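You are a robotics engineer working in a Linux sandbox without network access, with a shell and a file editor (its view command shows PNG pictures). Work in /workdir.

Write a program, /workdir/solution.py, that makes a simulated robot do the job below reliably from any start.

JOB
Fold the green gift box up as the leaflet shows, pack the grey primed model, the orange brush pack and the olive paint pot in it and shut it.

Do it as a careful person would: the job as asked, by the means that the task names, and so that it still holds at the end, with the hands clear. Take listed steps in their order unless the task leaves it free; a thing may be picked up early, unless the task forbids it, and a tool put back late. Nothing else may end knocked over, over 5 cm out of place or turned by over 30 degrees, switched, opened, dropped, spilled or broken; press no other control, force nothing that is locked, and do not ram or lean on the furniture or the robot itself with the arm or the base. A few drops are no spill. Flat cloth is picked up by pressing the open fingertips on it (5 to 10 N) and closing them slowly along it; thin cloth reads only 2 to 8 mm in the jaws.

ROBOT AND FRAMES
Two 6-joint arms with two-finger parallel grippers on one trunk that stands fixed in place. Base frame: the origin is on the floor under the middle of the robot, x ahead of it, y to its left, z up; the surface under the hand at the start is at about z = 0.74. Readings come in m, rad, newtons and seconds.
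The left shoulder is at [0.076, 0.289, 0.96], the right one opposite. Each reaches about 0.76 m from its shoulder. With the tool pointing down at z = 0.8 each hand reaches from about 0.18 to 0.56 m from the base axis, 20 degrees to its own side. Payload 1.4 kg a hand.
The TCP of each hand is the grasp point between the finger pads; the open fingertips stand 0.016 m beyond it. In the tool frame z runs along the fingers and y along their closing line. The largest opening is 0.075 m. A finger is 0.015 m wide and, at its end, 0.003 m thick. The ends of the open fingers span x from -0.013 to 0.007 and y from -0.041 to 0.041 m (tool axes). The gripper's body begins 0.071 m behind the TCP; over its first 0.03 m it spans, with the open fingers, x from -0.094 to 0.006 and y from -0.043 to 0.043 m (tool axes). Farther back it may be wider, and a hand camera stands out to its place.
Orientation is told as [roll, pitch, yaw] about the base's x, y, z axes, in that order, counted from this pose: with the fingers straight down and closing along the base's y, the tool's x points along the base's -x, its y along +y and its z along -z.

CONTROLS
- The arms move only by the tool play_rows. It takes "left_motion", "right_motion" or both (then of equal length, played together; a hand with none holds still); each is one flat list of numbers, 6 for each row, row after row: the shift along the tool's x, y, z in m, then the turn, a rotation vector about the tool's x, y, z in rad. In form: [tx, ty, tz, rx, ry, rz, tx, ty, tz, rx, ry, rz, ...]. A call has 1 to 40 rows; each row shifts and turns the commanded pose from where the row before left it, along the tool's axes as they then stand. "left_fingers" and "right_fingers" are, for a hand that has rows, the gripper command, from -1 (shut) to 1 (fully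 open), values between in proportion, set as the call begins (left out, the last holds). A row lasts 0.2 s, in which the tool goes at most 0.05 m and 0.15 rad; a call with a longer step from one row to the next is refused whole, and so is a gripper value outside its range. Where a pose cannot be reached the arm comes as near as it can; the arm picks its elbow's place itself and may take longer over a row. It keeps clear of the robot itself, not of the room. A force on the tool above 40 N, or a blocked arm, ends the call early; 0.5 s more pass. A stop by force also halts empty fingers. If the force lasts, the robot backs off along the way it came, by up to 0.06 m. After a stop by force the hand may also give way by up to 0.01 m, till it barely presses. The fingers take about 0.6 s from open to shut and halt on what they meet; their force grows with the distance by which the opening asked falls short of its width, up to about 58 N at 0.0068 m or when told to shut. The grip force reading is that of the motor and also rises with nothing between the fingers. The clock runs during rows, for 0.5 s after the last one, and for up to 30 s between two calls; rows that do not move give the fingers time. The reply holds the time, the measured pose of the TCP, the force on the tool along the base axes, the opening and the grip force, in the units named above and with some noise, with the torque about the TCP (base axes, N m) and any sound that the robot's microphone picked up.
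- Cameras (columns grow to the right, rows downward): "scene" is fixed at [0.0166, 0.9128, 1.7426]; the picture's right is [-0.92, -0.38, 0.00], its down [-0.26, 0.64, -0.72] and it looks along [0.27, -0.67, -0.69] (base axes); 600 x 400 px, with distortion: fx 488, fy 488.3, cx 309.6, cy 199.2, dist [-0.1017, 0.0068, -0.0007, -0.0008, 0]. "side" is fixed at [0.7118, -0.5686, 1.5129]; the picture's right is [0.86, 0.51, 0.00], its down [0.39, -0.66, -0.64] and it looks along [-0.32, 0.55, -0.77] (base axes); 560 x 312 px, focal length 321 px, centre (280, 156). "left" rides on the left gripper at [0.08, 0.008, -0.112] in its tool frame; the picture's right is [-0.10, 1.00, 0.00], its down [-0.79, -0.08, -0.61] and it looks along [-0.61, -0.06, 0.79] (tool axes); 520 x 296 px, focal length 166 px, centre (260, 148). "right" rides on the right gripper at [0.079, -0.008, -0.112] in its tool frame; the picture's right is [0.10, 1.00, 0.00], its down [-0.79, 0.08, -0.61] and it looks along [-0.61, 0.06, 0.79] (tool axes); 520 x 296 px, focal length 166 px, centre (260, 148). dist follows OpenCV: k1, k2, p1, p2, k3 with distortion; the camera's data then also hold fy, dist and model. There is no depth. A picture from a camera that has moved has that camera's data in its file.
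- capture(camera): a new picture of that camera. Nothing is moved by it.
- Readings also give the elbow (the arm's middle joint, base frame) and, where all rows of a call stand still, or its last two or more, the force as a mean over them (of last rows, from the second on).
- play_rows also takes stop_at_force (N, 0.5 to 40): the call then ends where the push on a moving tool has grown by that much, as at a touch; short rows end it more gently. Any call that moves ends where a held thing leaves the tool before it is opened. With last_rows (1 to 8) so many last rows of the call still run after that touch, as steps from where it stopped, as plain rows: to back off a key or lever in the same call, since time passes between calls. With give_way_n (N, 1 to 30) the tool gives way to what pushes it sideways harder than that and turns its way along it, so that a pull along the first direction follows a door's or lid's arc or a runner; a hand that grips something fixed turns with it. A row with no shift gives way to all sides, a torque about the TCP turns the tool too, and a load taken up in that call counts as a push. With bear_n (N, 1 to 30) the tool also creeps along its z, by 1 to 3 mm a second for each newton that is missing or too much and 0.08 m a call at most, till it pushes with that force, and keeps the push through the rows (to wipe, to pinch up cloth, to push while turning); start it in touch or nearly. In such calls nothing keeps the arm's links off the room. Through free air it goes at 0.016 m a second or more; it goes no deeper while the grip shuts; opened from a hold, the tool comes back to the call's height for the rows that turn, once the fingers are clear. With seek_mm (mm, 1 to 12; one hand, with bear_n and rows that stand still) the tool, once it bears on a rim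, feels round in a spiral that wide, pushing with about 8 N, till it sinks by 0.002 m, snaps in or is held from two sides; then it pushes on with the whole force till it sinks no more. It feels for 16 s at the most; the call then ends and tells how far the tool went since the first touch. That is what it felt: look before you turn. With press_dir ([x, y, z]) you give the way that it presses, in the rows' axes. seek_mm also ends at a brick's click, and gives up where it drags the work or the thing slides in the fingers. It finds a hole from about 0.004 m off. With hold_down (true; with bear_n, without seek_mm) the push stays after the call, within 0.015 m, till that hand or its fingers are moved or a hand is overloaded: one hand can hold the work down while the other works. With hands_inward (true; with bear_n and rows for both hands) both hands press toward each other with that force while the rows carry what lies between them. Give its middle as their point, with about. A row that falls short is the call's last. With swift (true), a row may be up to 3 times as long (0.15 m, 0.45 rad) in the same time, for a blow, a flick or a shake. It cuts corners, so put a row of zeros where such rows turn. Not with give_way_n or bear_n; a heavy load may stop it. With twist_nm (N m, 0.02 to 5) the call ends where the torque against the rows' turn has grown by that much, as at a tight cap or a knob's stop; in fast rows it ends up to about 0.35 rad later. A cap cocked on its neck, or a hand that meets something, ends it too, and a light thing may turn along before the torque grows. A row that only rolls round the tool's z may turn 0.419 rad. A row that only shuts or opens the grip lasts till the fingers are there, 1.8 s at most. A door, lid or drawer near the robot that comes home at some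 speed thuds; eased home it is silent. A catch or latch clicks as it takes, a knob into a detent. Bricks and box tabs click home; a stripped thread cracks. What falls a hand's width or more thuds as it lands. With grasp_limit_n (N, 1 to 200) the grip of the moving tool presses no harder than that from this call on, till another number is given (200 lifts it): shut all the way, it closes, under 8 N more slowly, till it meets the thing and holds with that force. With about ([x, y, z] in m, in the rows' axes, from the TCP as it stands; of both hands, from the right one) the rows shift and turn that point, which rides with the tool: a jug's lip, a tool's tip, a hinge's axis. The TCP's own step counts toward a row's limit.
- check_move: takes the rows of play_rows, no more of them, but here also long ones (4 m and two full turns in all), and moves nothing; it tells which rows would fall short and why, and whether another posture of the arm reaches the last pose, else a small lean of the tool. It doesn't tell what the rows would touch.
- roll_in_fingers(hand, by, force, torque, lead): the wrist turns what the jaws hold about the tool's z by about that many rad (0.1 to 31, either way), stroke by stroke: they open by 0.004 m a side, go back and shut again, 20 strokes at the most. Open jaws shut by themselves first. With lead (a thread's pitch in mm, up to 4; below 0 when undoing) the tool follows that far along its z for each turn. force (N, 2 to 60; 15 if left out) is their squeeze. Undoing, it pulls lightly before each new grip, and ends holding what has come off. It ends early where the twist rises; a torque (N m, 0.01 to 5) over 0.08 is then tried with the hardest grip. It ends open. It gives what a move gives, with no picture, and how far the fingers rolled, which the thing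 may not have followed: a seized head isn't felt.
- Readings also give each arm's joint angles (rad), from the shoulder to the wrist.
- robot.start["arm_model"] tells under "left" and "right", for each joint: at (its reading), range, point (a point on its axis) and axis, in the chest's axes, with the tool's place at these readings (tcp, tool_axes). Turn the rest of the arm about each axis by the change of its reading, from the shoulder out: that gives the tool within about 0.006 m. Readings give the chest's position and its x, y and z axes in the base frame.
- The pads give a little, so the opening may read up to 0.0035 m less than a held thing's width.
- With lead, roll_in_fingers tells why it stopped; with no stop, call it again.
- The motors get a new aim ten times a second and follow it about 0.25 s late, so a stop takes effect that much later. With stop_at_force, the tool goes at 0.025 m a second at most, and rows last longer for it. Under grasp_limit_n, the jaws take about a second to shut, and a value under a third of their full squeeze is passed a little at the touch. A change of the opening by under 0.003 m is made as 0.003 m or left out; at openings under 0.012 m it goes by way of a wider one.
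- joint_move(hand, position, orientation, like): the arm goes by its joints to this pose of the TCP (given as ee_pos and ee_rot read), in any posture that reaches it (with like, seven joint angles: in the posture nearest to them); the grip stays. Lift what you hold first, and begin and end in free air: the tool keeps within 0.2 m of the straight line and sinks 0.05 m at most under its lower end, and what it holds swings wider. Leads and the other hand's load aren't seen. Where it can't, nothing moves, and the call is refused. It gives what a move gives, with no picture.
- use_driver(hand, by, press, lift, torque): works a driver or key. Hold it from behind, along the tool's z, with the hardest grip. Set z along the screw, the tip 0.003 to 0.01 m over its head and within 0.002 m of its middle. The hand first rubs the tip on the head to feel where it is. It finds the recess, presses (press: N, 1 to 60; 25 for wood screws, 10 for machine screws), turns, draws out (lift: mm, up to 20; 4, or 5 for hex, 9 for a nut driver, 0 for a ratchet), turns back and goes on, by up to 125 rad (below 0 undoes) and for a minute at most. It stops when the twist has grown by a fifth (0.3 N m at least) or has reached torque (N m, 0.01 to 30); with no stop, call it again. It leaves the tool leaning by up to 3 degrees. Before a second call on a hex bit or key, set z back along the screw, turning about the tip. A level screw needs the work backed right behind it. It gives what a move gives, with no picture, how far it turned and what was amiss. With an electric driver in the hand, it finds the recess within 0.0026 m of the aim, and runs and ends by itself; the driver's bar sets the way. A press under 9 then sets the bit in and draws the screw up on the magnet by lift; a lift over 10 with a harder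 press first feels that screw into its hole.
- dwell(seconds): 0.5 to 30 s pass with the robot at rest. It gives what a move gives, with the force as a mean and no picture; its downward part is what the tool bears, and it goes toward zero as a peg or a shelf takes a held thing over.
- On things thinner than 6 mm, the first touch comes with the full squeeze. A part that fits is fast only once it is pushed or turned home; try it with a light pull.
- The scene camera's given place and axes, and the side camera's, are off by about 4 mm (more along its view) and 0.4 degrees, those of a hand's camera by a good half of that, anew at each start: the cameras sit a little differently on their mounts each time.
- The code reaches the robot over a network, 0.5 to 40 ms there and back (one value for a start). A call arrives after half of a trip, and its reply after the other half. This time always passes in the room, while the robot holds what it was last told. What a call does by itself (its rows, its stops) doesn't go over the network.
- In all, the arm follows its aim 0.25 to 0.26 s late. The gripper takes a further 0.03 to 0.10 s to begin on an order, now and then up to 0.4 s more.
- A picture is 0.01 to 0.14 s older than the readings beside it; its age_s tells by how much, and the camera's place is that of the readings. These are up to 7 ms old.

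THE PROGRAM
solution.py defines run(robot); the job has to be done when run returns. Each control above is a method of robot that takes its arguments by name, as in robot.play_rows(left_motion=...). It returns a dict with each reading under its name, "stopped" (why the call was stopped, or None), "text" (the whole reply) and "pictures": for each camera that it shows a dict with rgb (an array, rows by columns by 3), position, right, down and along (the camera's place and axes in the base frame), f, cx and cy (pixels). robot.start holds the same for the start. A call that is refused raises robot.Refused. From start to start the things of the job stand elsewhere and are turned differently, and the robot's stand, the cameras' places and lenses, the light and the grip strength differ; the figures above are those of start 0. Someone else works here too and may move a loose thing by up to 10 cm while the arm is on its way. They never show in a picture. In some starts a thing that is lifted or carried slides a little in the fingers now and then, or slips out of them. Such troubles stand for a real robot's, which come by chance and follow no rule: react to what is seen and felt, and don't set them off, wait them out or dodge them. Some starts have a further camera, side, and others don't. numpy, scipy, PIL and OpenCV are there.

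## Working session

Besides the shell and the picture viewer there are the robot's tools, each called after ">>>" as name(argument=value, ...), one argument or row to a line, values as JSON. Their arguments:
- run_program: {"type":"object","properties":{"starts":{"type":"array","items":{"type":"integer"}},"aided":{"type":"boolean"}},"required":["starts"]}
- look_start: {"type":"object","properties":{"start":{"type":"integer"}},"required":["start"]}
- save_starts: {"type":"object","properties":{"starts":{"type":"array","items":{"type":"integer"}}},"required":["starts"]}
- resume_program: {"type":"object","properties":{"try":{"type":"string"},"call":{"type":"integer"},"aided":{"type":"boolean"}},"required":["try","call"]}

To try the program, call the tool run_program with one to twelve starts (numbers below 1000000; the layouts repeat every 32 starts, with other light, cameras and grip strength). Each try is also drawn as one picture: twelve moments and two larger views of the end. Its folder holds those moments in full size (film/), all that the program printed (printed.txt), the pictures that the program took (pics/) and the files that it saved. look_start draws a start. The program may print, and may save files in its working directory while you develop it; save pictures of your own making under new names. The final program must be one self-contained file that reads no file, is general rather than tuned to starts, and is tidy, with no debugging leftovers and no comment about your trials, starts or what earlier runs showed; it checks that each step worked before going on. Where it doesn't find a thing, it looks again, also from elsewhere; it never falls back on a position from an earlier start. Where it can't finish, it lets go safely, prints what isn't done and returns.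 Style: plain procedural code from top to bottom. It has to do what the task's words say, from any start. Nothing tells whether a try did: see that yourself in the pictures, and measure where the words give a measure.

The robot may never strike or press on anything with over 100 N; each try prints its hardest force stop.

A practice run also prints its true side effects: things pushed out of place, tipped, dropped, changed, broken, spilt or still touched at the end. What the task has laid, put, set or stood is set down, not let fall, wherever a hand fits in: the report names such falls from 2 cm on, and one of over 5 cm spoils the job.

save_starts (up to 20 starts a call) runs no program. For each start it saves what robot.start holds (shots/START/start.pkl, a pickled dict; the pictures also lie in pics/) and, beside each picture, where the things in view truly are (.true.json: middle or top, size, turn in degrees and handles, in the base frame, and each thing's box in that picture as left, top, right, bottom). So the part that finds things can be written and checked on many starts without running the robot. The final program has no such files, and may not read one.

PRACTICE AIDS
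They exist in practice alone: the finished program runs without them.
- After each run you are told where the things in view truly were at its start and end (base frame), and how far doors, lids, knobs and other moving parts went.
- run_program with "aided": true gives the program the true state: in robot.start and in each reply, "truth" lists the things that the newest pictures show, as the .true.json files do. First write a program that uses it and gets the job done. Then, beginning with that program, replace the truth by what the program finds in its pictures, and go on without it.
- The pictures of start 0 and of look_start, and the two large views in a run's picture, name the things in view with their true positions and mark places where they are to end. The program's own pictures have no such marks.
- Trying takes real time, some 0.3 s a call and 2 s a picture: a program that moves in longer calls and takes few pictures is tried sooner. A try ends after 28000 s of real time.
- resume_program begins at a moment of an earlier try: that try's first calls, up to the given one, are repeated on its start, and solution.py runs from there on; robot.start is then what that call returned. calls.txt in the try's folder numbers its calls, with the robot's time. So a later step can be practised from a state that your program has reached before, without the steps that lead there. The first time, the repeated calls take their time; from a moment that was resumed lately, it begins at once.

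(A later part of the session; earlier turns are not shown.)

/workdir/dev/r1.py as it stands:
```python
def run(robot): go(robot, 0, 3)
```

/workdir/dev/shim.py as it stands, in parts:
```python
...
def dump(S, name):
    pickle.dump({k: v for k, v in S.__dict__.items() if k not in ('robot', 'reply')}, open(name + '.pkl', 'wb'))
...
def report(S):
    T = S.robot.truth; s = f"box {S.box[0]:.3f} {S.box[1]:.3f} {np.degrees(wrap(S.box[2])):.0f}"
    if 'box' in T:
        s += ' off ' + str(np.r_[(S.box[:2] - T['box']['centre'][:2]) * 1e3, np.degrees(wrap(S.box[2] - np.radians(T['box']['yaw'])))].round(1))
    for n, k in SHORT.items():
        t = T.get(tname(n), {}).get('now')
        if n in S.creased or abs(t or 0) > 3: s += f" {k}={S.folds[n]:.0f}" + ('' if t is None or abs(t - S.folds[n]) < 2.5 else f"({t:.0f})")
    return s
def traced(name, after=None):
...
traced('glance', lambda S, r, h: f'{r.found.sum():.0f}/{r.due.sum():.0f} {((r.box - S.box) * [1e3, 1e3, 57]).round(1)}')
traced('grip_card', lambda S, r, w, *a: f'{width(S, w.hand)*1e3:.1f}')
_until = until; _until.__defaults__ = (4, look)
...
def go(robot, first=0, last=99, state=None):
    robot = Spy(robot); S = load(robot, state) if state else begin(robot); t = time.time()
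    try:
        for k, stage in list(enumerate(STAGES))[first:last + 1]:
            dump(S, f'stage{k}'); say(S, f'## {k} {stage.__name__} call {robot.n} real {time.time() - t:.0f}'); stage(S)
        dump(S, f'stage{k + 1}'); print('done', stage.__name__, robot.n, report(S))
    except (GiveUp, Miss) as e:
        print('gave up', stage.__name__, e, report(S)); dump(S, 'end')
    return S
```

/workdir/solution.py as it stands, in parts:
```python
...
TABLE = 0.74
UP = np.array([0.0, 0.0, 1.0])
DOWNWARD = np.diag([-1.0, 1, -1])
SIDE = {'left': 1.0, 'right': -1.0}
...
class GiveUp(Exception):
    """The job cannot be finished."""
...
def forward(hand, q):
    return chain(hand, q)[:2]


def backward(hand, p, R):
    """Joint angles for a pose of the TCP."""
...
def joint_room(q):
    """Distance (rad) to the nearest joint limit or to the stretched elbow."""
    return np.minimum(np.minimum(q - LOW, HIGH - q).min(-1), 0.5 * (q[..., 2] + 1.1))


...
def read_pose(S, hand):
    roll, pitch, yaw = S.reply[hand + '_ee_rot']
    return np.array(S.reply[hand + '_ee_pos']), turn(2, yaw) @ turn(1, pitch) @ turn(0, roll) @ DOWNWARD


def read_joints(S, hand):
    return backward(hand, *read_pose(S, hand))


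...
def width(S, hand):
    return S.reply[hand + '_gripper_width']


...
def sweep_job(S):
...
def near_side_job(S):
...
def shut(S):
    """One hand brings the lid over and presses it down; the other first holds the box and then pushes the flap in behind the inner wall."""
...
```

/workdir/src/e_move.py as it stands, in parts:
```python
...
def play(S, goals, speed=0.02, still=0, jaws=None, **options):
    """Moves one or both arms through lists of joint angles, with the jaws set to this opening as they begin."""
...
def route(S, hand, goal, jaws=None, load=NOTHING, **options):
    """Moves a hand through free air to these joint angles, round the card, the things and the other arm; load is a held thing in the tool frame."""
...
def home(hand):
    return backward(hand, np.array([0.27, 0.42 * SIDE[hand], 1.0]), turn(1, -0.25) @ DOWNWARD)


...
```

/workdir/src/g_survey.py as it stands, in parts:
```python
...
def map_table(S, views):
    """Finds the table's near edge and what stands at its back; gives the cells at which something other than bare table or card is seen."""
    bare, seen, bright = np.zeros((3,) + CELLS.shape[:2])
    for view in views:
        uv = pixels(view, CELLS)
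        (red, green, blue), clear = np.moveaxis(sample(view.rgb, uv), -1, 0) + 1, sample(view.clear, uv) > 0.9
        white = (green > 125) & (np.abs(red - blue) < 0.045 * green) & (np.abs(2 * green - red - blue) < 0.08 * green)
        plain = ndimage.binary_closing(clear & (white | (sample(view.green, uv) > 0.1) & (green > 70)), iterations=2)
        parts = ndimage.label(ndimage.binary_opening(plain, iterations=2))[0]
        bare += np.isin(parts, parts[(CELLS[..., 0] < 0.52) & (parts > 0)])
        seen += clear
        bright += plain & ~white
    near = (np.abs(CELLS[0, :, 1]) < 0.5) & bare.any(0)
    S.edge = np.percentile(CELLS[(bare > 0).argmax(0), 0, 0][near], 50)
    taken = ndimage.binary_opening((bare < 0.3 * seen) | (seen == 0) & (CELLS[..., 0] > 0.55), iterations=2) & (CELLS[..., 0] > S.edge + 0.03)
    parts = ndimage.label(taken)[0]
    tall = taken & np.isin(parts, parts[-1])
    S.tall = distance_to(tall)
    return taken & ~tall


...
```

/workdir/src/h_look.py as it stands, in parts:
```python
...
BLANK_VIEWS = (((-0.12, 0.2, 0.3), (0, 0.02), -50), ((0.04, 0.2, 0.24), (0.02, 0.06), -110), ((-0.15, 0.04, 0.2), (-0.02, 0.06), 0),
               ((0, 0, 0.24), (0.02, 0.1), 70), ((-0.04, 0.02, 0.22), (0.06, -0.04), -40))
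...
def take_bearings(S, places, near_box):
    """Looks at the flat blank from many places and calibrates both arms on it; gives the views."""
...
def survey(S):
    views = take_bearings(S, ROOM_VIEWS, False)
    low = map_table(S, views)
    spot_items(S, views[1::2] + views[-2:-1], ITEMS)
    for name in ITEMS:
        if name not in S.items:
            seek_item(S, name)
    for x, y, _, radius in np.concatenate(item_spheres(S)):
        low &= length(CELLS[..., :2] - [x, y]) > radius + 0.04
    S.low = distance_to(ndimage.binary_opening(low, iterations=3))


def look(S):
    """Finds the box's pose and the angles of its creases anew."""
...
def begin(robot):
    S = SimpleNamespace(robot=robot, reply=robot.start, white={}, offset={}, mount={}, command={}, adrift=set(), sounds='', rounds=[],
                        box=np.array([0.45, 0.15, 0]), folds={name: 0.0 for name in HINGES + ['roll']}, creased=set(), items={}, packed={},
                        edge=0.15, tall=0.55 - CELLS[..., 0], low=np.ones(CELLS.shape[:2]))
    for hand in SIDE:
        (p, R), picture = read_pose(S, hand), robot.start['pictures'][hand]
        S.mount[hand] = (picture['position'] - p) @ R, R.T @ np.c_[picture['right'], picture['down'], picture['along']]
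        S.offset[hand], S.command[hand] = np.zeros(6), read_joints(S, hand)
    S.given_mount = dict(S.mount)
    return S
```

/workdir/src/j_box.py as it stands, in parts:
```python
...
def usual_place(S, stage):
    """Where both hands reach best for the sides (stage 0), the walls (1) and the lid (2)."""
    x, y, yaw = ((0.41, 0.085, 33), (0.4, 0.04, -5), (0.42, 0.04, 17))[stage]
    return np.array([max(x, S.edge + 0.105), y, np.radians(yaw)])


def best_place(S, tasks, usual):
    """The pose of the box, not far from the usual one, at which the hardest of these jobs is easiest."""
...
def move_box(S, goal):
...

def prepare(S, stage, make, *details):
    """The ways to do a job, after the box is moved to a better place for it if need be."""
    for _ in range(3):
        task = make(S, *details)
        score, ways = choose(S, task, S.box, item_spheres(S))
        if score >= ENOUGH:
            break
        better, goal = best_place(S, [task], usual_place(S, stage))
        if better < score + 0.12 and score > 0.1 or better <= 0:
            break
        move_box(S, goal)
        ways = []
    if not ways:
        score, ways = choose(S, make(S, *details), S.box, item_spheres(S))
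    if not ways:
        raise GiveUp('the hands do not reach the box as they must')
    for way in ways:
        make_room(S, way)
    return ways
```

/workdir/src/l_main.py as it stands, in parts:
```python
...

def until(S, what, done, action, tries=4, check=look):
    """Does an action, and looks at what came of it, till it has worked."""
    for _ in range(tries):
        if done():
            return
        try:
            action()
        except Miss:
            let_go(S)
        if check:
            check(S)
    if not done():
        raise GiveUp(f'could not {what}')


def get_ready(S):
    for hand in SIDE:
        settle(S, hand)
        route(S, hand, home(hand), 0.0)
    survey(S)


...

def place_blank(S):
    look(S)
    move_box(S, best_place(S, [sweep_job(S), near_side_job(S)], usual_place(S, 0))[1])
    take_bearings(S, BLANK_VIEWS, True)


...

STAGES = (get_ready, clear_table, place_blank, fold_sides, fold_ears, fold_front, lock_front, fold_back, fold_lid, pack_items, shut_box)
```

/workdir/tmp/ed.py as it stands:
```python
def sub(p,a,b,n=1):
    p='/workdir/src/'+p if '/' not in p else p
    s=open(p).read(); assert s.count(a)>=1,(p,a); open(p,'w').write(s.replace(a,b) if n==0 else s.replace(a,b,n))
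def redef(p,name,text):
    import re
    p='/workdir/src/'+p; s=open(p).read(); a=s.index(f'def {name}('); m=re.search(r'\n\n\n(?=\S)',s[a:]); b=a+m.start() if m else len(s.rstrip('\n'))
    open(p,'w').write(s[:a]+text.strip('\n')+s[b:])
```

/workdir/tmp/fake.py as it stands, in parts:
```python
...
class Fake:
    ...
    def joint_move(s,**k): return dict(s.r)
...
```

>>> resume_program(
  try="090_start22",
  call=599,
  aided=true,
)

```text
start 22: the program ran to its end; ended at 1468 s after 105 calls; force stops 0; side effects: none; picture: runs/091_start22/film.png
truly, at the start (base frame, m): green gift box middle [0.38, 0.076, 0.741], turned 2.0 degrees; grey primed model middle [0.477, -0.145, 0.757], turned -62.0 degrees; green gift box inside top [0.38, 0.078, 0.743], turned 2.0 degrees; orange brush pack middle [0.321, -0.212, 0.75], turned 0.0 degrees; olive paint pot middle [0.309, -0.15, 0.756], turned -64.0 degrees; green gift box left side middle [0.264, 0.073, 0.741], turned to 0.0 degrees (shut 90.0, open 0.0); green gift box left back ear middle [0.261, 0.173, 0.741], turned to 0.0 degrees (shut 90.0, open 0.0); green gift box back wall middle [0.377, 0.177, 0.741], turned to -0.0 degrees (shut 90.0, open 0.0); green gift box inner wall middle [0.384, -0.081, 0.741], turned to -0.0 degrees (shut 90.0, open 0.0); green gift box wall top middle [0.383, -0.053, 0.741], turned to -0.0 degrees (shut 90.0, open 0.0); green gift box left front ear middle [0.267, -0.03, 0.741], turned to -0.0 degrees (shut 90.0, open 0.0); green gift box front wall middle [0.383, -0.025, 0.741], turned to -0.0 degrees (shut 90.0, open 0.0); green gift box left lid wing middle [0.268, 0.273, 0.741], turned to 0.0 degrees (shut 90.0, open 0.0); green gift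 box lid middle [0.374, 0.273, 0.741], turned to 0.0 degrees (shut 90.0, open 0.0); green gift box right side middle [0.496, 0.079, 0.741], turned to 0.0 degrees (shut 90.0, open 0.0); green gift box right back ear middle [0.493, 0.18, 0.741], turned to 0.0 degrees (shut 90.0, open 0.0)
truly, at the end (base frame, m): green gift box middle [0.411, 0.049, 0.741], turned 12.0 degrees; grey primed model middle [0.409, 0.081, 0.76], turned -76.0 degrees; green gift box inside top [0.41, 0.05, 0.743], turned 12.0 degrees; orange brush pack middle [0.399, 0.016, 0.753], turned 12.0 degrees; olive paint pot middle [0.474, 0.038, 0.759], turned 10.0 degrees; green gift box wall top middle [0.426, -0.023, 0.791], turned to 80.3 degrees (shut 90.0, open 0.0); green gift box left back ear middle [0.332, 0.107, 0.766], turned to 89.4 degrees (shut 90.0, open 0.0); green gift box back wall middle [0.394, 0.125, 0.766], turned to 87.4 degrees (shut 90.0, open 0.0); green gift box lid middle [0.409, 0.056, 0.791], turned to 92.5 degrees (shut 90.0, open 0.0); green gift box lid flap middle [0.425, -0.015, 0.771], turned to 87.1 degrees (shut 90.0, open 0.0); green gift box front wall middle [0.427, -0.026, 0.766], turned to 89.5 degrees (shut 90.0, open 0.0); green gift box inner wall middle [0.426, -0.019, 0.768], turned to 98.8 degrees (shut 90.0, open 0.0); green gift box left lid wing middle [0.324, 0.034, 0.772], turned to 89.0 degrees (shut 90.0, open 0.0); green gift box right back ear middle [0.457, 0.134, 0.766], turned to 89.4 degrees (shut 90.0, open 0.0); green gift box left side middle [0.321, 0.029, 0.766], turned to 89.9 degrees (shut 90.0, open 0.0); green gift box right lid wing middle [0.495, 0.071, 0.772], turned to 89.5 degrees (shut 90.0, open 0.0)
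truly, parts that move: green gift box left side turns from 90 (shut) to 0 (open) degrees: 0 at the start, 0 to 91 on the way, 89.9 at the end; green gift box left back ear turns from 90 (shut) to 0 (open) degrees: 0 at the start, 0 to 90 on the way, 89.4 at the end; green gift box back wall turns from 90 (shut) to 0 (open) degrees: -0 at the start, -1.5 to 90.5 on the way, 87.4 at the end; green gift box inner wall turns from 90 (shut) to 0 (open) degrees: -0 at the start, -0 to 102.4 on the way, 98.8 at the end; green gift box wall top turns from 90 (shut) to 0 (open) degrees: -0 at the start, -0 to 80.9 on the way, 80.3 at the end; green gift box left front ear turns from 90 (shut) to 0 (open) degrees: -0 at the start, -0 to 89.6 on the way, 89.6 at the end; green gift box front wall turns from 90 (shut) to 0 (open) degrees: -0 at the start, -0 to 90.5 on the way, 89.5 at the end; green gift box left lid wing turns from 90 (shut) to 0 (open) degrees: 0 at the start, 0 to 149.1 on the way, 89 at the end
done shut_box 105 box 0.414 0.037 11 off [  3.1 -12.2  -1.3] NS=90 FS=90 NF=90 NB=99(89) FB=90 FW=90 WT=90(80) IW=90(99) BW=89 LID=89(92) NW=90 FWi=90 FL=90(87)
```

```bash
cd /workdir; cat runs/091*/log.txt | cut -c1-220
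```

```text
1272s ## 9 pack_items call 0 real 0
1272s carry_item model [0.425 0.077 3.445] True
1276s   sight_item 4 [ 0.483 -0.281 -2.538]
1278s   sight_item 1 [ 0.484 -0.28  -2.535]
1292s   glance 82/105 [ 0.9 -1.5  0. ]
1300s   sight_item 4 [ 0.429  0.078 -2.845]
1304s   look box 0.418 0.042 17 off [  4.2 -11.9  -1.6] NS=90 FS=90 NB=88 FB=89 FW=90 WT=90(78) IW=90(101) BW=15 LID=4 NW=90 FWi=90 FL=60
1304s carry_item brush pack [0.407 0.009 0.304] True
1308s   sight_item 4 [ 0.316 -0.222 -0.03 ]
1310s   sight_item 2 [ 0.314 -0.221 -0.029]
1324s   glance 106/184 [-1.6  0.9  0.2]
1330s   sight_item 6 [0.412 0.01  0.297]
1335s   look box 0.418 0.043 17 off [  3.8 -11.   -1.6] NS=90 FS=90 NF=90 NB=88 FB=87 FW=90 WT=90(78) IW=90(101) BW=14 LID=4 NW=90 FWi=90 FL=60
1335s carry_item paint pot [0.478 0.035 1.352] True
1339s   sight_item 5 [ 0.303 -0.303  0.   ]
1340s   sight_item 1 [ 0.304 -0.302  0.   ]
1356s   glance 104/174 [-1.3 -0.7  0.1]
1363s   sight_item 4 [0.482 0.037 1.352]
1369s   look box 0.418 0.042 17 off [  4.2 -12.3  -1.7] NS=90 FS=90 NF=90 NB=88 FB=90 FW=90 WT=90(78) IW=90(101) BW=15 LID=3 NW=90 FWi=90 FL=60
1369s ## 10 shut_box call 69 real 81
1369s shut
1369s   best_place 0.73 [0.42  0.04  0.177]
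1369s move_box [0.42  0.04  0.177]
1375s   grip_card 8.6
1384s   look box 0.418 0.043 10 off [  4.5 -10.7  -1.8] NS=90 FS=90 NF=90 NB=89 FB=89 FW=90 WT=90(78) IW=90(101) BW=16 LID=2 NW=89 FWi=91 FL=62
1388s   prepare l1:0.76 r0:0.80
1468s   look box 0.414 0.037 11 off [  3.1 -12.2  -1.3] NS=90 FS=90 NF=90 NB=99(89) FB=90 FW=90 WT=90(80) IW=90(99) BW=89 LID=89(92) NW=90 FWi=90 FL=90(87)
```

View /workdir/runs/091_start22/film.png

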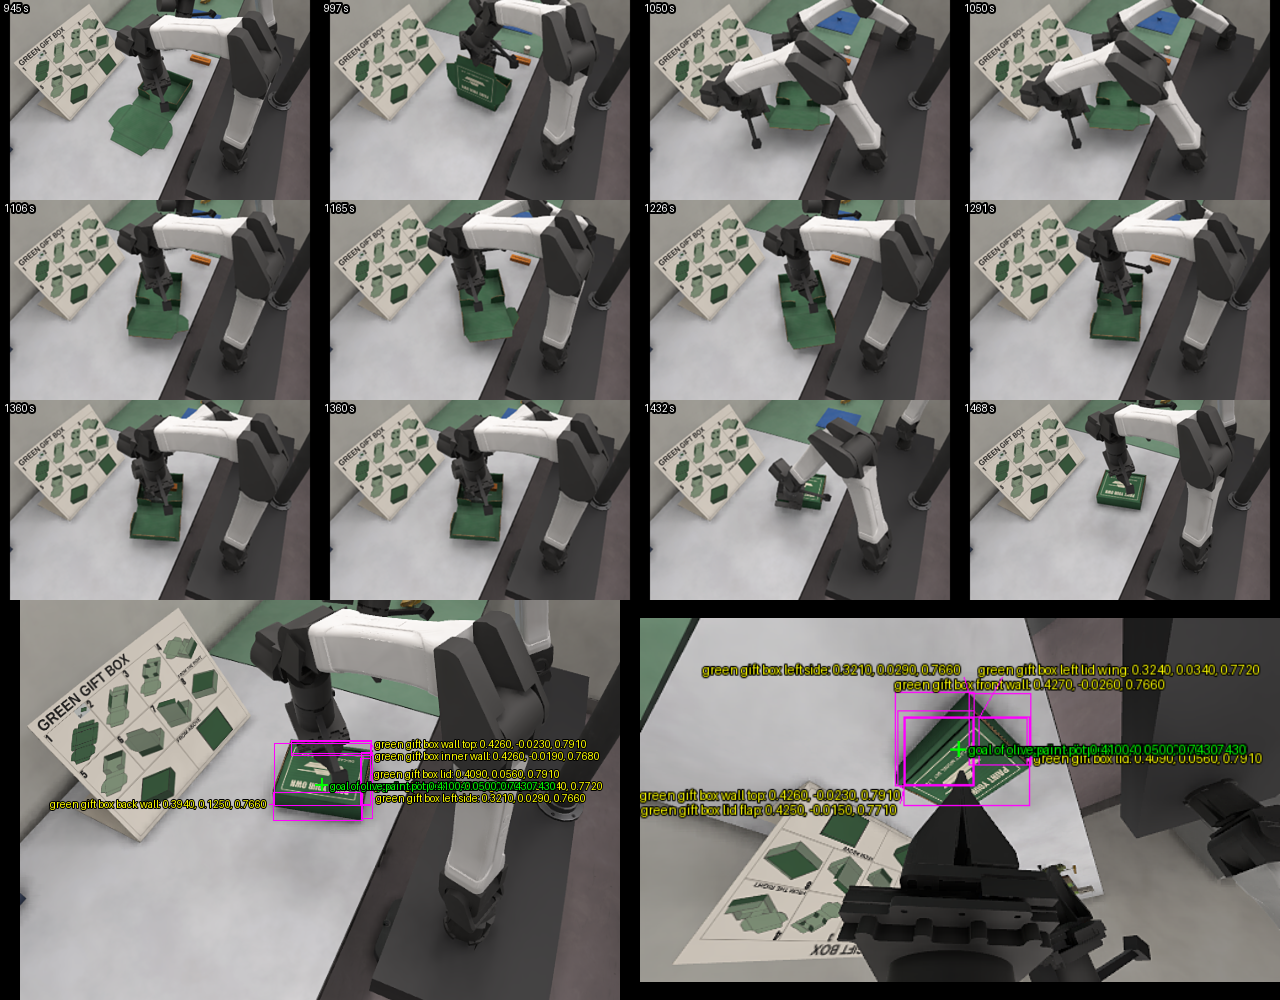

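```bash
cd /workdir; export OMP_NUM_THREADS=1 OPENBLAS_NUM_THREADS=1
python3 - <<'E'
exec(open('/workdir/tmp/ed.py').read())
redef('e_move.py','settle','''
def settle(S, hand):
    """Makes the arm's command known again, by a move of its joints to where it stands."""
    p, R = read_pose(S, hand)
    yaw, pitch, roll = Rotation.from_matrix(R @ DOWNWARD).as_euler('ZYX')
    S.command[hand] = read_joints(S, hand)
    try:
        S.reply = S.robot.joint_move(hand=hand, position=p.tolist(), orientation=[roll, pitch, yaw], like=S.reply[hand + '_joint angles'])
        S.adrift.discard(hand)
    except S.robot.Refused:
        S.adrift.add(hand)
''')
redef('e_move.py','let_go','''
def withdraw(S, hand):
    p, R = forward(hand, S.command[hand])
    back = backward(hand, p - 0.05 * R[:, 2] + 0.01 * UP, R)
    if p[2] < TABLE + 0.2 and joint_room(back) > 0.03:
        play(S, {hand: [back]}, 0.015)
    route(S, hand, home(hand))


def let_go(S):
    """After a mishap: takes the load off both hands, opens them a little and draws them back."""
    for attempt in range(5):
        try:
            for hand in SIDE:
                if hand in S.adrift:
                    settle(S, hand)
                if attempt == 0:
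                    play(S, {hand: [read_joints(S, hand)]}, 0.02, 3, min(width(S, hand) + 0.016, 0.075), grasp_limit_n=200)
            for hand in list(SIDE)[::(-1) ** attempt]:
                withdraw(S, hand)
            if not S.adrift:
                return
        except Miss:
            continue
''')
redef('l_main.py','until','''
def until(S, what, done, action, tries=4, check=look):
    """Does an action, and looks at what came of it, till it has worked."""
    for attempt in range(tries + 1):
        try:
            if attempt and check:
                check(S)
            if done():
                return
            if attempt < tries:
                action()
        except Miss:
            let_go(S)
    raise GiveUp(f'could not {what}')
''')
redef('l_main.py','get_ready','''
def get_ready(S):
    for hand in SIDE:
        settle(S, hand)
    until(S, 'survey the table', lambda: S.surveyed, lambda: survey(S), 2, None)
''')
redef('l_main.py','place_blank','''
def place_blank(S):
    until(S, 'put the blank in reach', lambda: len(S.rounds) > known, lambda: bring_blank(S), 3, None) if (known := len(S.rounds)) else None
''')
redef('l_main.py','place_blank','''
def place_blank(S):
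    rounds = len(S.rounds)
    until(S, 'bring the blank within reach', lambda: len(S.rounds) > rounds, lambda: bring_blank(S), 3, None)
''')
sub('j_box.py','def prepare(','''def bring_blank(S):
    look(S)
    move_box(S, best_place(S, [sweep_job(S), near_side_job(S)], usual_place(S, 0))[1])
    take_bearings(S, BLANK_VIEWS, True)


def prepare(''')
sub('h_look.py',"iterations=3))\n","iterations=3))\n    S.surveyed = True\n")
sub('h_look.py',"rounds=[],","rounds=[], surveyed=False,")
sub('g_survey.py',"bare, seen, bright = np.zeros((3,)","bare, seen = np.zeros((2,)")
sub('g_survey.py',"        bright += plain & ~white\n","")
s=open('src/l_main.py').read()
s+='''

def run(robot):
    S = begin(robot)
    for k, stage in enumerate(STAGES):
        try:
            stage(S)
        except (GiveUp, robot.Refused) as reason:
            print(f'Stopped: {reason}. Not done:', ', '.join(left.__name__.replace('_', ' ') for left in STAGES[k:]))
            break
    else:
        print('The box is folded, packed and shut.')
    let_go(S)
'''
s=s.replace("shut_box)\n\ndef run","shut_box)\n\n\ndef run")
open('src/l_main.py','w').write(s)
# shim: compact report
sub('/workdir/dev/shim.py',"if n in S.creased or abs(t or 0) > 3:","if n in S.creased or abs((t or 0) - S.folds[n]) > 14 and t is not None:")
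sub('/workdir/dev/shim.py',"traced('grip_card', lambda S, r, w, *a: f'{width(S, w.hand)*1e3:.1f}')","")
sub('/workdir/dev/shim.py',"print('done', stage.__name__, robot.n, report(S))","let_go(S); print('done', stage.__name__, robot.n, report(S))")
sub('/workdir/dev/shim.py',"print('gave up', stage.__name__, e, report(S)); dump(S, 'end')","print('gave up', stage.__name__, e, report(S)); dump(S, 'end')\n    except Exception:\n        print(traceback.format_exc()[-600:]); dump(S, 'end')")
E
tail -30 src/l_main.py; echo "def run(robot): go(robot)" > dev/r1.py; ./mk.sh r1; python3 -m pyflakes solution.py 2>&1 | head
```

```text
def fold_lid(S):
    for name in ('far wing', 'near wing'):
        until(S, 'fold the wings in', lambda: S.folds[name] > 35, lambda: twist(S, name, 105, 0))
        until(S, 'fold the wings in', lambda: S.folds[name] > 84, lambda: twist(S, name, 152, 20))
    until(S, 'fold the flap in', lambda: S.folds['flap'] > 45, lambda: twist(S, 'flap', 120, 0))


def pack_items(S):
    for name in ITEMS:
        until(S, f'pack the {name}', lambda: is_packed(S, name), lambda: pack(S, name), 8)


def shut_box(S):
    until(S, 'shut the lid', lambda: S.folds['lid'] > 80, lambda: shut(S), 1)


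STAGES = (get_ready, clear_table, place_blank, fold_sides, fold_ears, fold_front, lock_front, fold_back, fold_lid, pack_items, shut_box)


def run(robot):
    S = begin(robot)
    for k, stage in enumerate(STAGES):
        try:
            stage(S)
        except (GiveUp, robot.Refused) as reason:
            print(f'Stopped: {reason}. Not done:', ', '.join(left.__name__.replace('_', ' ') for left in STAGES[k:]))
            break
    else:
        print('The box is folded, packed and shut.')
    let_go(S)
python3.13: No module named pyflakes
```

>>> run_program(
  starts=[0,3,11,2],
  aided=true,
)

```text
start 0: the program ran to its end; ended at 108 s after 68 calls; force stops 0; side effects: none; picture: runs/092_start0/film.png
truly, at the start (base frame, m): green gift box middle [0.437, 0.139, 0.741], turned -6.0 degrees; grey primed model middle [0.368, -0.155, 0.757], turned 150.0 degrees; green gift box inside top [0.437, 0.14, 0.743], turned -6.0 degrees; orange brush pack middle [0.527, -0.315, 0.75], turned -24.0 degrees; olive paint pot middle [0.549, -0.1, 0.756], turned -145.0 degrees; green gift box left front ear middle [0.312, 0.048, 0.741], turned to -0.0 degrees (shut 90.0, open 0.0); green gift box left side middle [0.322, 0.15, 0.741], turned to 0.0 degrees (shut 90.0, open 0.0); green gift box front wall middle [0.427, 0.038, 0.741], turned to -0.0 degrees (shut 90.0, open 0.0); green gift box wall top middle [0.424, 0.01, 0.741], turned to -0.0 degrees (shut 90.0, open 0.0); green gift box inner wall middle [0.422, -0.017, 0.741], turned to 0.0 degrees (shut 90.0, open 0.0); green gift box left back ear middle [0.332, 0.25, 0.741], turned to 0.0 degrees (shut 90.0, open 0.0); green gift box back wall middle [0.447, 0.239, 0.741],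 turned to -0.0 degrees (shut 90.0, open 0.0); green gift box right front ear middle [0.542, 0.025, 0.741], turned to -0.0 degrees (shut 90.0, open 0.0); green gift box right side middle [0.553, 0.127, 0.741], turned to 0.0 degrees (shut 90.0, open 0.0); green gift box left lid wing middle [0.352, 0.349, 0.741], turned to 0.0 degrees (shut 90.0, open 0.0); green gift box right back ear middle [0.563, 0.227, 0.741], turned to 0.0 degrees (shut 90.0, open 0.0)
truly, at the end (base frame, m): green gift box middle [0.437, 0.139, 0.741], turned -6.0 degrees; grey primed model middle [0.368, -0.155, 0.757], turned 150.0 degrees; green gift box inside top [0.437, 0.14, 0.743], turned -6.0 degrees; orange brush pack middle [0.527, -0.315, 0.75], turned -24.0 degrees; olive paint pot middle [0.549, -0.1, 0.756], turned -145.0 degrees; green gift box left lid wing middle [0.352, 0.349, 0.741], turned to 0.0 degrees (shut 90.0, open 0.0); green gift box left back ear middle [0.332, 0.25, 0.741], turned to 0.0 degrees (shut 90.0, open 0.0); green gift box lid flap middle [0.466, 0.426, 0.741], turned to 0.0 degrees (shut 90.0, open 0.0); green gift box lid middle [0.457, 0.335, 0.741], turned to 0.0 degrees (shut 90.0, open 0.0); green gift box back wall middle [0.447, 0.239, 0.741], turned to -0.0 degrees (shut 90.0, open 0.0); green gift box left side middle [0.322, 0.15, 0.741], turned to 0.0 degrees (shut 90.0, open 0.0); green gift box right lid wing middle [0.562, 0.327, 0.741], turned to 0.0 degrees (shut 90.0, open 0.0); green gift box inner wall middle [0.422, -0.017, 0.741], turned to 0.0 degrees (shut 90.0, open 0.0); blue box lid middle [0.486, -0.645, 0.757], turned -90.0 degrees; green gift box wall top middle [0.424, 0.01, 0.741], turned to -0.0 degrees (shut 90.0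, open 0.0); green gift box right back ear middle [0.563, 0.227, 0.741], turned to 0.0 degrees (shut 90.0, open 0.0)
truly, parts that move: green gift box left front ear turns from 90 (shut) to 0 (open) degrees: -0 at the start, -0 to -0 on the way, -0 at the end; green gift box left side turns from 90 (shut) to 0 (open) degrees: 0 at the start, 0 to 0 on the way, 0 at the end; green gift box front wall turns from 90 (shut) to 0 (open) degrees: -0 at the start, -0 to -0 on the way, -0 at the end; green gift box wall top turns from 90 (shut) to 0 (open) degrees: -0 at the start, -0 to -0 on the way, -0 at the end; green gift box inner wall turns from 90 (shut) to 0 (open) degrees: 0 at the start, 0 to 0 on the way, 0 at the end; green gift box left back ear turns from 90 (shut) to 0 (open) degrees: 0 at the start, 0 to 0 on the way, 0 at the end; green gift box back wall turns from 90 (shut) to 0 (open) degrees: -0 at the start, -0 to -0 on the way, -0 at the end; green gift box right front ear turns from 90 (shut) to 0 (open) degrees: -0 at the start, -0 to -0 on the way, -0 at the end
gave up get_ready the flat blank was not found box 0.450 0.150 0 off [13. 11.  6.]

start 3: the program ran to its end; ended at 1292 s after 605 calls; force stops 1, the hardest at 40 N; side effects: none; picture: runs/092_start3/film.png
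truly, at the start (base frame, m): green gift box middle [0.514, 0.041, 0.741], turned 18.0 degrees; grey primed model middle [0.625, -0.25, 0.757], turned 164.0 degrees; green gift box inside top [0.513, 0.043, 0.743], turned 18.0 degrees; orange brush pack middle [0.468, -0.269, 0.75], turned -89.0 degrees; olive paint pot middle [0.54, -0.267, 0.756], turned -40.0 degrees; green gift box left back ear middle [0.372, 0.101, 0.741], turned to 0.0 degrees (shut 90.0, open 0.0); green gift box left lid wing middle [0.351, 0.199, 0.741], turned to 0.0 degrees (shut 90.0, open 0.0); green gift box left side middle [0.403, 0.005, 0.741], turned to 0.0 degrees (shut 90.0, open 0.0); green gift box back wall middle [0.482, 0.137, 0.741], turned to -0.0 degrees (shut 90.0, open 0.0); green gift box lid middle [0.452, 0.228, 0.741], turned to 0.0 degrees (shut 90.0, open 0.0); green gift box left front ear middle [0.435, -0.092, 0.741], turned to -0.0 degrees (shut 90.0, open 0.0); green gift box lid flap middle [0.424, 0.315, 0.741], turned to 0.0 degrees (shut 90.0, open 0.0); green gift box front wall middle [0.545, -0.055, 0.741], turned to -0.0 degrees (shut 90.0, open 0.0); green gift box right back ear middle [0.593, 0.173, 0.741], turned to 0.0 degrees (shut 90.0, open 0.0); green gift box right lid wing middle [0.552, 0.264, 0.741], turned to 0.0 degrees (shut 90.0, open 0.0); green gift box wall top middle [0.554, -0.082, 0.741], turned to -0.0 degrees (shut 90.0, open 0.0)
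truly, at the end (base frame, m): green gift box middle [0.44, 0.014, 0.741], turned 12.0 degrees; grey primed model middle [0.439, 0.037, 0.76], turned 100.0 degrees; green gift box inside top [0.439, 0.016, 0.743], turned 12.0 degrees; orange brush pack middle [0.43, -0.018, 0.753], turned -168.0 degrees; olive paint pot middle [0.54, -0.267, 0.756], turned -40.0 degrees; green gift box lid flap middle [0.421, 0.104, 0.933], turned to 55.6 degrees (shut 90.0, open 0.0); green gift box lid middle [0.418, 0.12, 0.851], turned to 40.0 degrees (shut 90.0, open 0.0); green gift box left lid wing middle [0.336, 0.084, 0.854], turned to 89.4 degrees (shut 90.0, open 0.0); green gift box right lid wing middle [0.507, 0.12, 0.854], turned to 89.2 degrees (shut 90.0, open 0.0); green gift box wall top middle [0.454, -0.058, 0.791], turned to 84.1 degrees (shut 90.0, open 0.0); green gift box left front ear middle [0.394, -0.07, 0.765], turned to 89.6 degrees (shut 90.0, open 0.0); green gift box front wall middle [0.455, -0.061, 0.766], turned to 89.4 degrees (shut 90.0, open 0.0); green gift box inner wall middle [0.454, -0.054, 0.767], turned to 95.0 degrees (shut 90.0, open 0.0); green gift box left side middle [0.351, -0.004, 0.766], turned to 91.4 degrees (shut 90.0, open 0.0); green gift box right front ear middle [0.516, -0.045, 0.766], turned to 89.6 degrees (shut 90.0, open 0.0); green gift box back wall middle [0.421, 0.105, 0.76], turned to 50.0 degrees (shut 90.0, open 0.0)
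truly, parts that move: green gift box left back ear turns from 90 (shut) to 0 (open) degrees: 0 at the start, -74.9 to 149.5 on the way, 89.5 at the end; green gift box left lid wing turns from 90 (shut) to 0 (open) degrees: 0 at the start, 0 to 149.3 on the way, 89.4 at the end; green gift box left side turns from 90 (shut) to 0 (open) degrees: 0 at the start, 0 to 161.3 on the way, 91.4 at the end; green gift box back wall turns from 90 (shut) to 0 (open) degrees: -0 at the start, -2.7 to 90.6 on the way, 50 at the end; green gift box lid turns from 90 (shut) to 0 (open) degrees: 0 at the start, -2 to 61.7 on the way, 40 at the end; green gift box left front ear turns from 90 (shut) to 0 (open) degrees: -0 at the start, -74.4 to 129.8 on the way, 89.6 at the end; green gift box lid flap turns from 90 (shut) to 0 (open) degrees: 0 at the start, -1.9 to 117.8 on the way, 55.6 at the end; green gift box front wall turns from 90 (shut) to 0 (open) degrees: -0 at the start, -5.2 to 90.5 on the way, 89.4 at the end
gave up shut_box could not shut the lid box 0.445 0.026 13 off [ 5.3 11.8  0.8] NB=92(90) FB=74(88) BW=81(50) LID=5(40) NW=90 FWi=92 FL=87(56)

start 11: the program ran to its end; ended at 1412 s after 672 calls; force stops 0; side effects: none; picture: runs/092_start11/film.png
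truly, at the start (base frame, m): green gift box middle [0.366, 0.139, 0.741], turned 11.0 degrees; grey primed model middle [0.558, -0.133, 0.757], turned -138.0 degrees; green gift box inside top [0.366, 0.14, 0.743], turned 11.0 degrees; orange brush pack middle [0.289, -0.173, 0.75], turned -138.0 degrees; olive paint pot middle [0.384, -0.155, 0.756], turned 176.0 degrees; green gift box left side middle [0.252, 0.116, 0.741], turned to 0.0 degrees (shut 90.0, open 0.0); green gift box front wall middle [0.386, 0.039, 0.741], turned to -0.0 degrees (shut 90.0, open 0.0); green gift box left front ear middle [0.272, 0.016, 0.741], turned to -0.0 degrees (shut 90.0, open 0.0); green gift box wall top middle [0.391, 0.012, 0.741], turned to -0.0 degrees (shut 90.0, open 0.0); green gift box back wall middle [0.347, 0.238, 0.741], turned to -0.0 degrees (shut 90.0, open 0.0); green gift box left back ear middle [0.233, 0.215, 0.741], turned to 0.0 degrees (shut 90.0, open 0.0); green gift box inner wall middle [0.397, -0.015, 0.741], turned to 0.0 degrees (shut 90.0, open 0.0); green gift box right side middle [0.48, 0.161, 0.741], turned to 0.0 degrees (shut 90.0, open 0.0); green gift box right front ear middle [0.5, 0.061, 0.741], turned to -0.0 degrees (shut 90.0, open 0.0); green gift box right back ear middle [0.461, 0.26, 0.741], turned to 0.0 degrees (shut 90.0, open 0.0); green gift box lid middle [0.328, 0.332, 0.741], turned to 0.0 degrees (shut 90.0, open 0.0)
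truly, at the end (base frame, m): green gift box middle [0.421, 0.018, 0.741], turned 17.0 degrees; grey primed model middle [0.418, 0.05, 0.76], turned -73.0 degrees; green gift box inside top [0.42, 0.02, 0.743], turned 17.0 degrees; orange brush pack middle [0.408, -0.015, 0.753], turned -164.0 degrees; olive paint pot middle [0.482, 0.01, 0.759], turned -105.0 degrees; green gift box lid flap middle [0.406, 0.067, 0.934], turned to 8.7 degrees (shut 90.0, open 0.0); green gift box left lid wing middle [0.318, 0.055, 0.845], turned to 88.5 degrees (shut 90.0, open 0.0); green gift box lid middle [0.397, 0.098, 0.848], turned to 56.3 degrees (shut 90.0, open 0.0); green gift box left side middle [0.333, -0.008, 0.766], turned to 90.2 degrees (shut 90.0, open 0.0); green gift box left front ear middle [0.383, -0.07, 0.766], turned to 89.6 degrees (shut 90.0, open 0.0); green gift box left back ear middle [0.338, 0.07, 0.766], turned to 89.2 degrees (shut 90.0, open 0.0); green gift box right lid wing middle [0.486, 0.106, 0.845], turned to 88.9 degrees (shut 90.0, open 0.0); green gift box wall top middle [0.442, -0.052, 0.79], turned to 93.0 degrees (shut 90.0, open 0.0); green gift box back wall middle [0.394, 0.106, 0.761], turned to 52.4 degrees (shut 90.0, open 0.0); green gift box inner wall middle [0.441, -0.048, 0.766], turned to 86.1 degrees (shut 90.0, open 0.0); green gift box front wall middle [0.443, -0.055, 0.766], turned to 89.4 degrees (shut 90.0, open 0.0)
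truly, parts that move: green gift box left side turns from 90 (shut) to 0 (open) degrees: 0 at the start, 0 to 161.2 on the way, 90.2 at the end; green gift box front wall turns from 90 (shut) to 0 (open) degrees: -0 at the start, -3.7 to 90.5 on the way, 89.4 at the end; green gift box left front ear turns from 90 (shut) to 0 (open) degrees: -0 at the start, -74.3 to 129.7 on the way, 89.6 at the end; green gift box wall top turns from 90 (shut) to 0 (open) degrees: -0 at the start, -1.2 to 95.5 on the way, 93 at the end; green gift box back wall turns from 90 (shut) to 0 (open) degrees: -0 at the start, -1.8 to 90.5 on the way, 52.4 at the end; green gift box left back ear turns from 90 (shut) to 0 (open) degrees: 0 at the start, -74.7 to 150.1 on the way, 89.2 at the end; green gift box inner wall turns from 90 (shut) to 0 (open) degrees: 0 at the start, -3.7 to 109.6 on the way, 86.1 at the end; green gift box right side turns from 90 (shut) to 0 (open) degrees: 0 at the start, 0 to 146.5 on the way, 89.6 at the end
gave up shut_box could not shut the lid box 0.422 0.031 19 off [ 1.1 12.5  2.2] NB=87 FB=86 BW=102(52) LID=77(56) NW=90 FWi=91 FL=86(9)

start 2: the program ran to its end; ended at 1499 s after 749 calls; force stops 1, the hardest at 40 N; side effects: none; picture: runs/092_start2/film.png
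truly, at the start (base frame, m): green gift box middle [0.367, 0.29, 0.741], turned 172.0 degrees; grey primed model middle [0.499, -0.181, 0.757], turned -95.0 degrees; green gift box inside top [0.366, 0.288, 0.743], turned 172.0 degrees; orange brush pack middle [0.339, -0.095, 0.75], turned -73.0 degrees; olive paint pot middle [0.54, -0.107, 0.756], turned 118.0 degrees; green gift box back wall middle [0.353, 0.19, 0.741], turned to -0.0 degrees (shut 90.0, open 0.0); green gift box right back ear middle [0.238, 0.206, 0.741], turned to 0.0 degrees (shut 90.0, open 0.0); green gift box right side middle [0.252, 0.306, 0.741], turned to -0.0 degrees (shut 90.0, open 0.0); green gift box lid middle [0.34, 0.094, 0.741], turned to -0.0 degrees (shut 90.0, open 0.0); green gift box right lid wing middle [0.235, 0.106, 0.741], turned to 0.0 degrees (shut 90.0, open 0.0); green gift box left back ear middle [0.468, 0.174, 0.741], turned to 0.0 degrees (shut 90.0, open 0.0); green gift box front wall middle [0.38, 0.39, 0.741], turned to -0.0 degrees (shut 90.0, open 0.0); green gift box left side middle [0.482, 0.274, 0.741], turned to 0.0 degrees (shut 90.0, open 0.0); green gift box right front ear middle [0.266, 0.407, 0.741], turned to -0.0 degrees (shut 90.0, open 0.0); blue box lid middle [0.436, -0.545, 0.757], turned -90.0 degrees; green gift box wall top middle [0.384, 0.418, 0.741], turned to -0.0 degrees (shut 90.0, open 0.0)
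truly, at the end (base frame, m): green gift box middle [0.343, 0.063, 0.742], turned 22.0 degrees; grey primed model middle [0.486, -0.268, 0.757], turned -86.0 degrees; green gift box inside top [0.342, 0.065, 0.743], turned 22.0 degrees; orange brush pack middle [0.339, -0.284, 0.75], turned -61.0 degrees; olive paint pot middle [0.437, -0.354, 0.756], turned 117.0 degrees; green gift box lid middle [0.269, 0.246, 0.741], turned to 0.0 degrees (shut 90.0, open 0.0); green gift box right lid wing middle [0.366, 0.288, 0.742], turned to 0.1 degrees (shut 90.0, open 0.0); green gift box back wall middle [0.305, 0.157, 0.742], turned to -0.0 degrees (shut 90.0, open 0.0); green gift box right back ear middle [0.411, 0.199, 0.75], turned to -0.4 degrees (shut 90.0, open 0.0); green gift box lid flap middle [0.235, 0.331, 0.742], turned to 0.1 degrees (shut 90.0, open 0.0); green gift box left lid wing middle [0.17, 0.209, 0.742], turned to 1.2 degrees (shut 90.0, open 0.0); green gift box left side middle [0.235, 0.02, 0.746], turned to 10.0 degrees (shut 90.0, open 0.0); green gift box left front ear middle [0.274, -0.075, 0.746], turned to -0.0 degrees (shut 90.0, open 0.0); green gift box left back ear middle [0.198, 0.113, 0.746], turned to 0.2 degrees (shut 90.0, open 0.0); green gift box front wall middle [0.381, -0.031, 0.742], turned to -0.0 degrees (shut 90.0, open 0.0); green gift box wall top middle [0.391, -0.057, 0.742], turned to 0.0 degrees (shut 90.0, open 0.0)
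truly, parts that move: green gift box back wall turns from 90 (shut) to 0 (open) degrees: -0 at the start, -0 to 0.1 on the way, -0 at the end; green gift box right back ear turns from 90 (shut) to 0 (open) degrees: 0 at the start, -0.4 to 0 on the way, -0.4 at the end; green gift box right side turns from 90 (shut) to 0 (open) degrees: -0 at the start, -0 to 53.9 on the way, 19.6 at the end; green gift box lid turns from 90 (shut) to 0 (open) degrees: -0 at the start, -0 to 0.1 on the way, 0 at the end; green gift box right lid wing turns from 90 (shut) to 0 (open) degrees: 0 at the start, 0 to 0.1 on the way, 0.1 at the end; green gift box left back ear turns from 90 (shut) to 0 (open) degrees: 0 at the start, 0 to 0.2 on the way, 0.2 at the end; green gift box front wall turns from 90 (shut) to 0 (open) degrees: -0 at the start, -0 to 0.3 on the way, -0 at the end; green gift box left side turns from 90 (shut) to 0 (open) degrees: 0 at the start, 0 to 10 on the way, 10 at the end
gave up fold_sides could not raise the far side box 0.331 0.067 23 off [-12.    4.    1.3] NS=9 FS=0(20)
```

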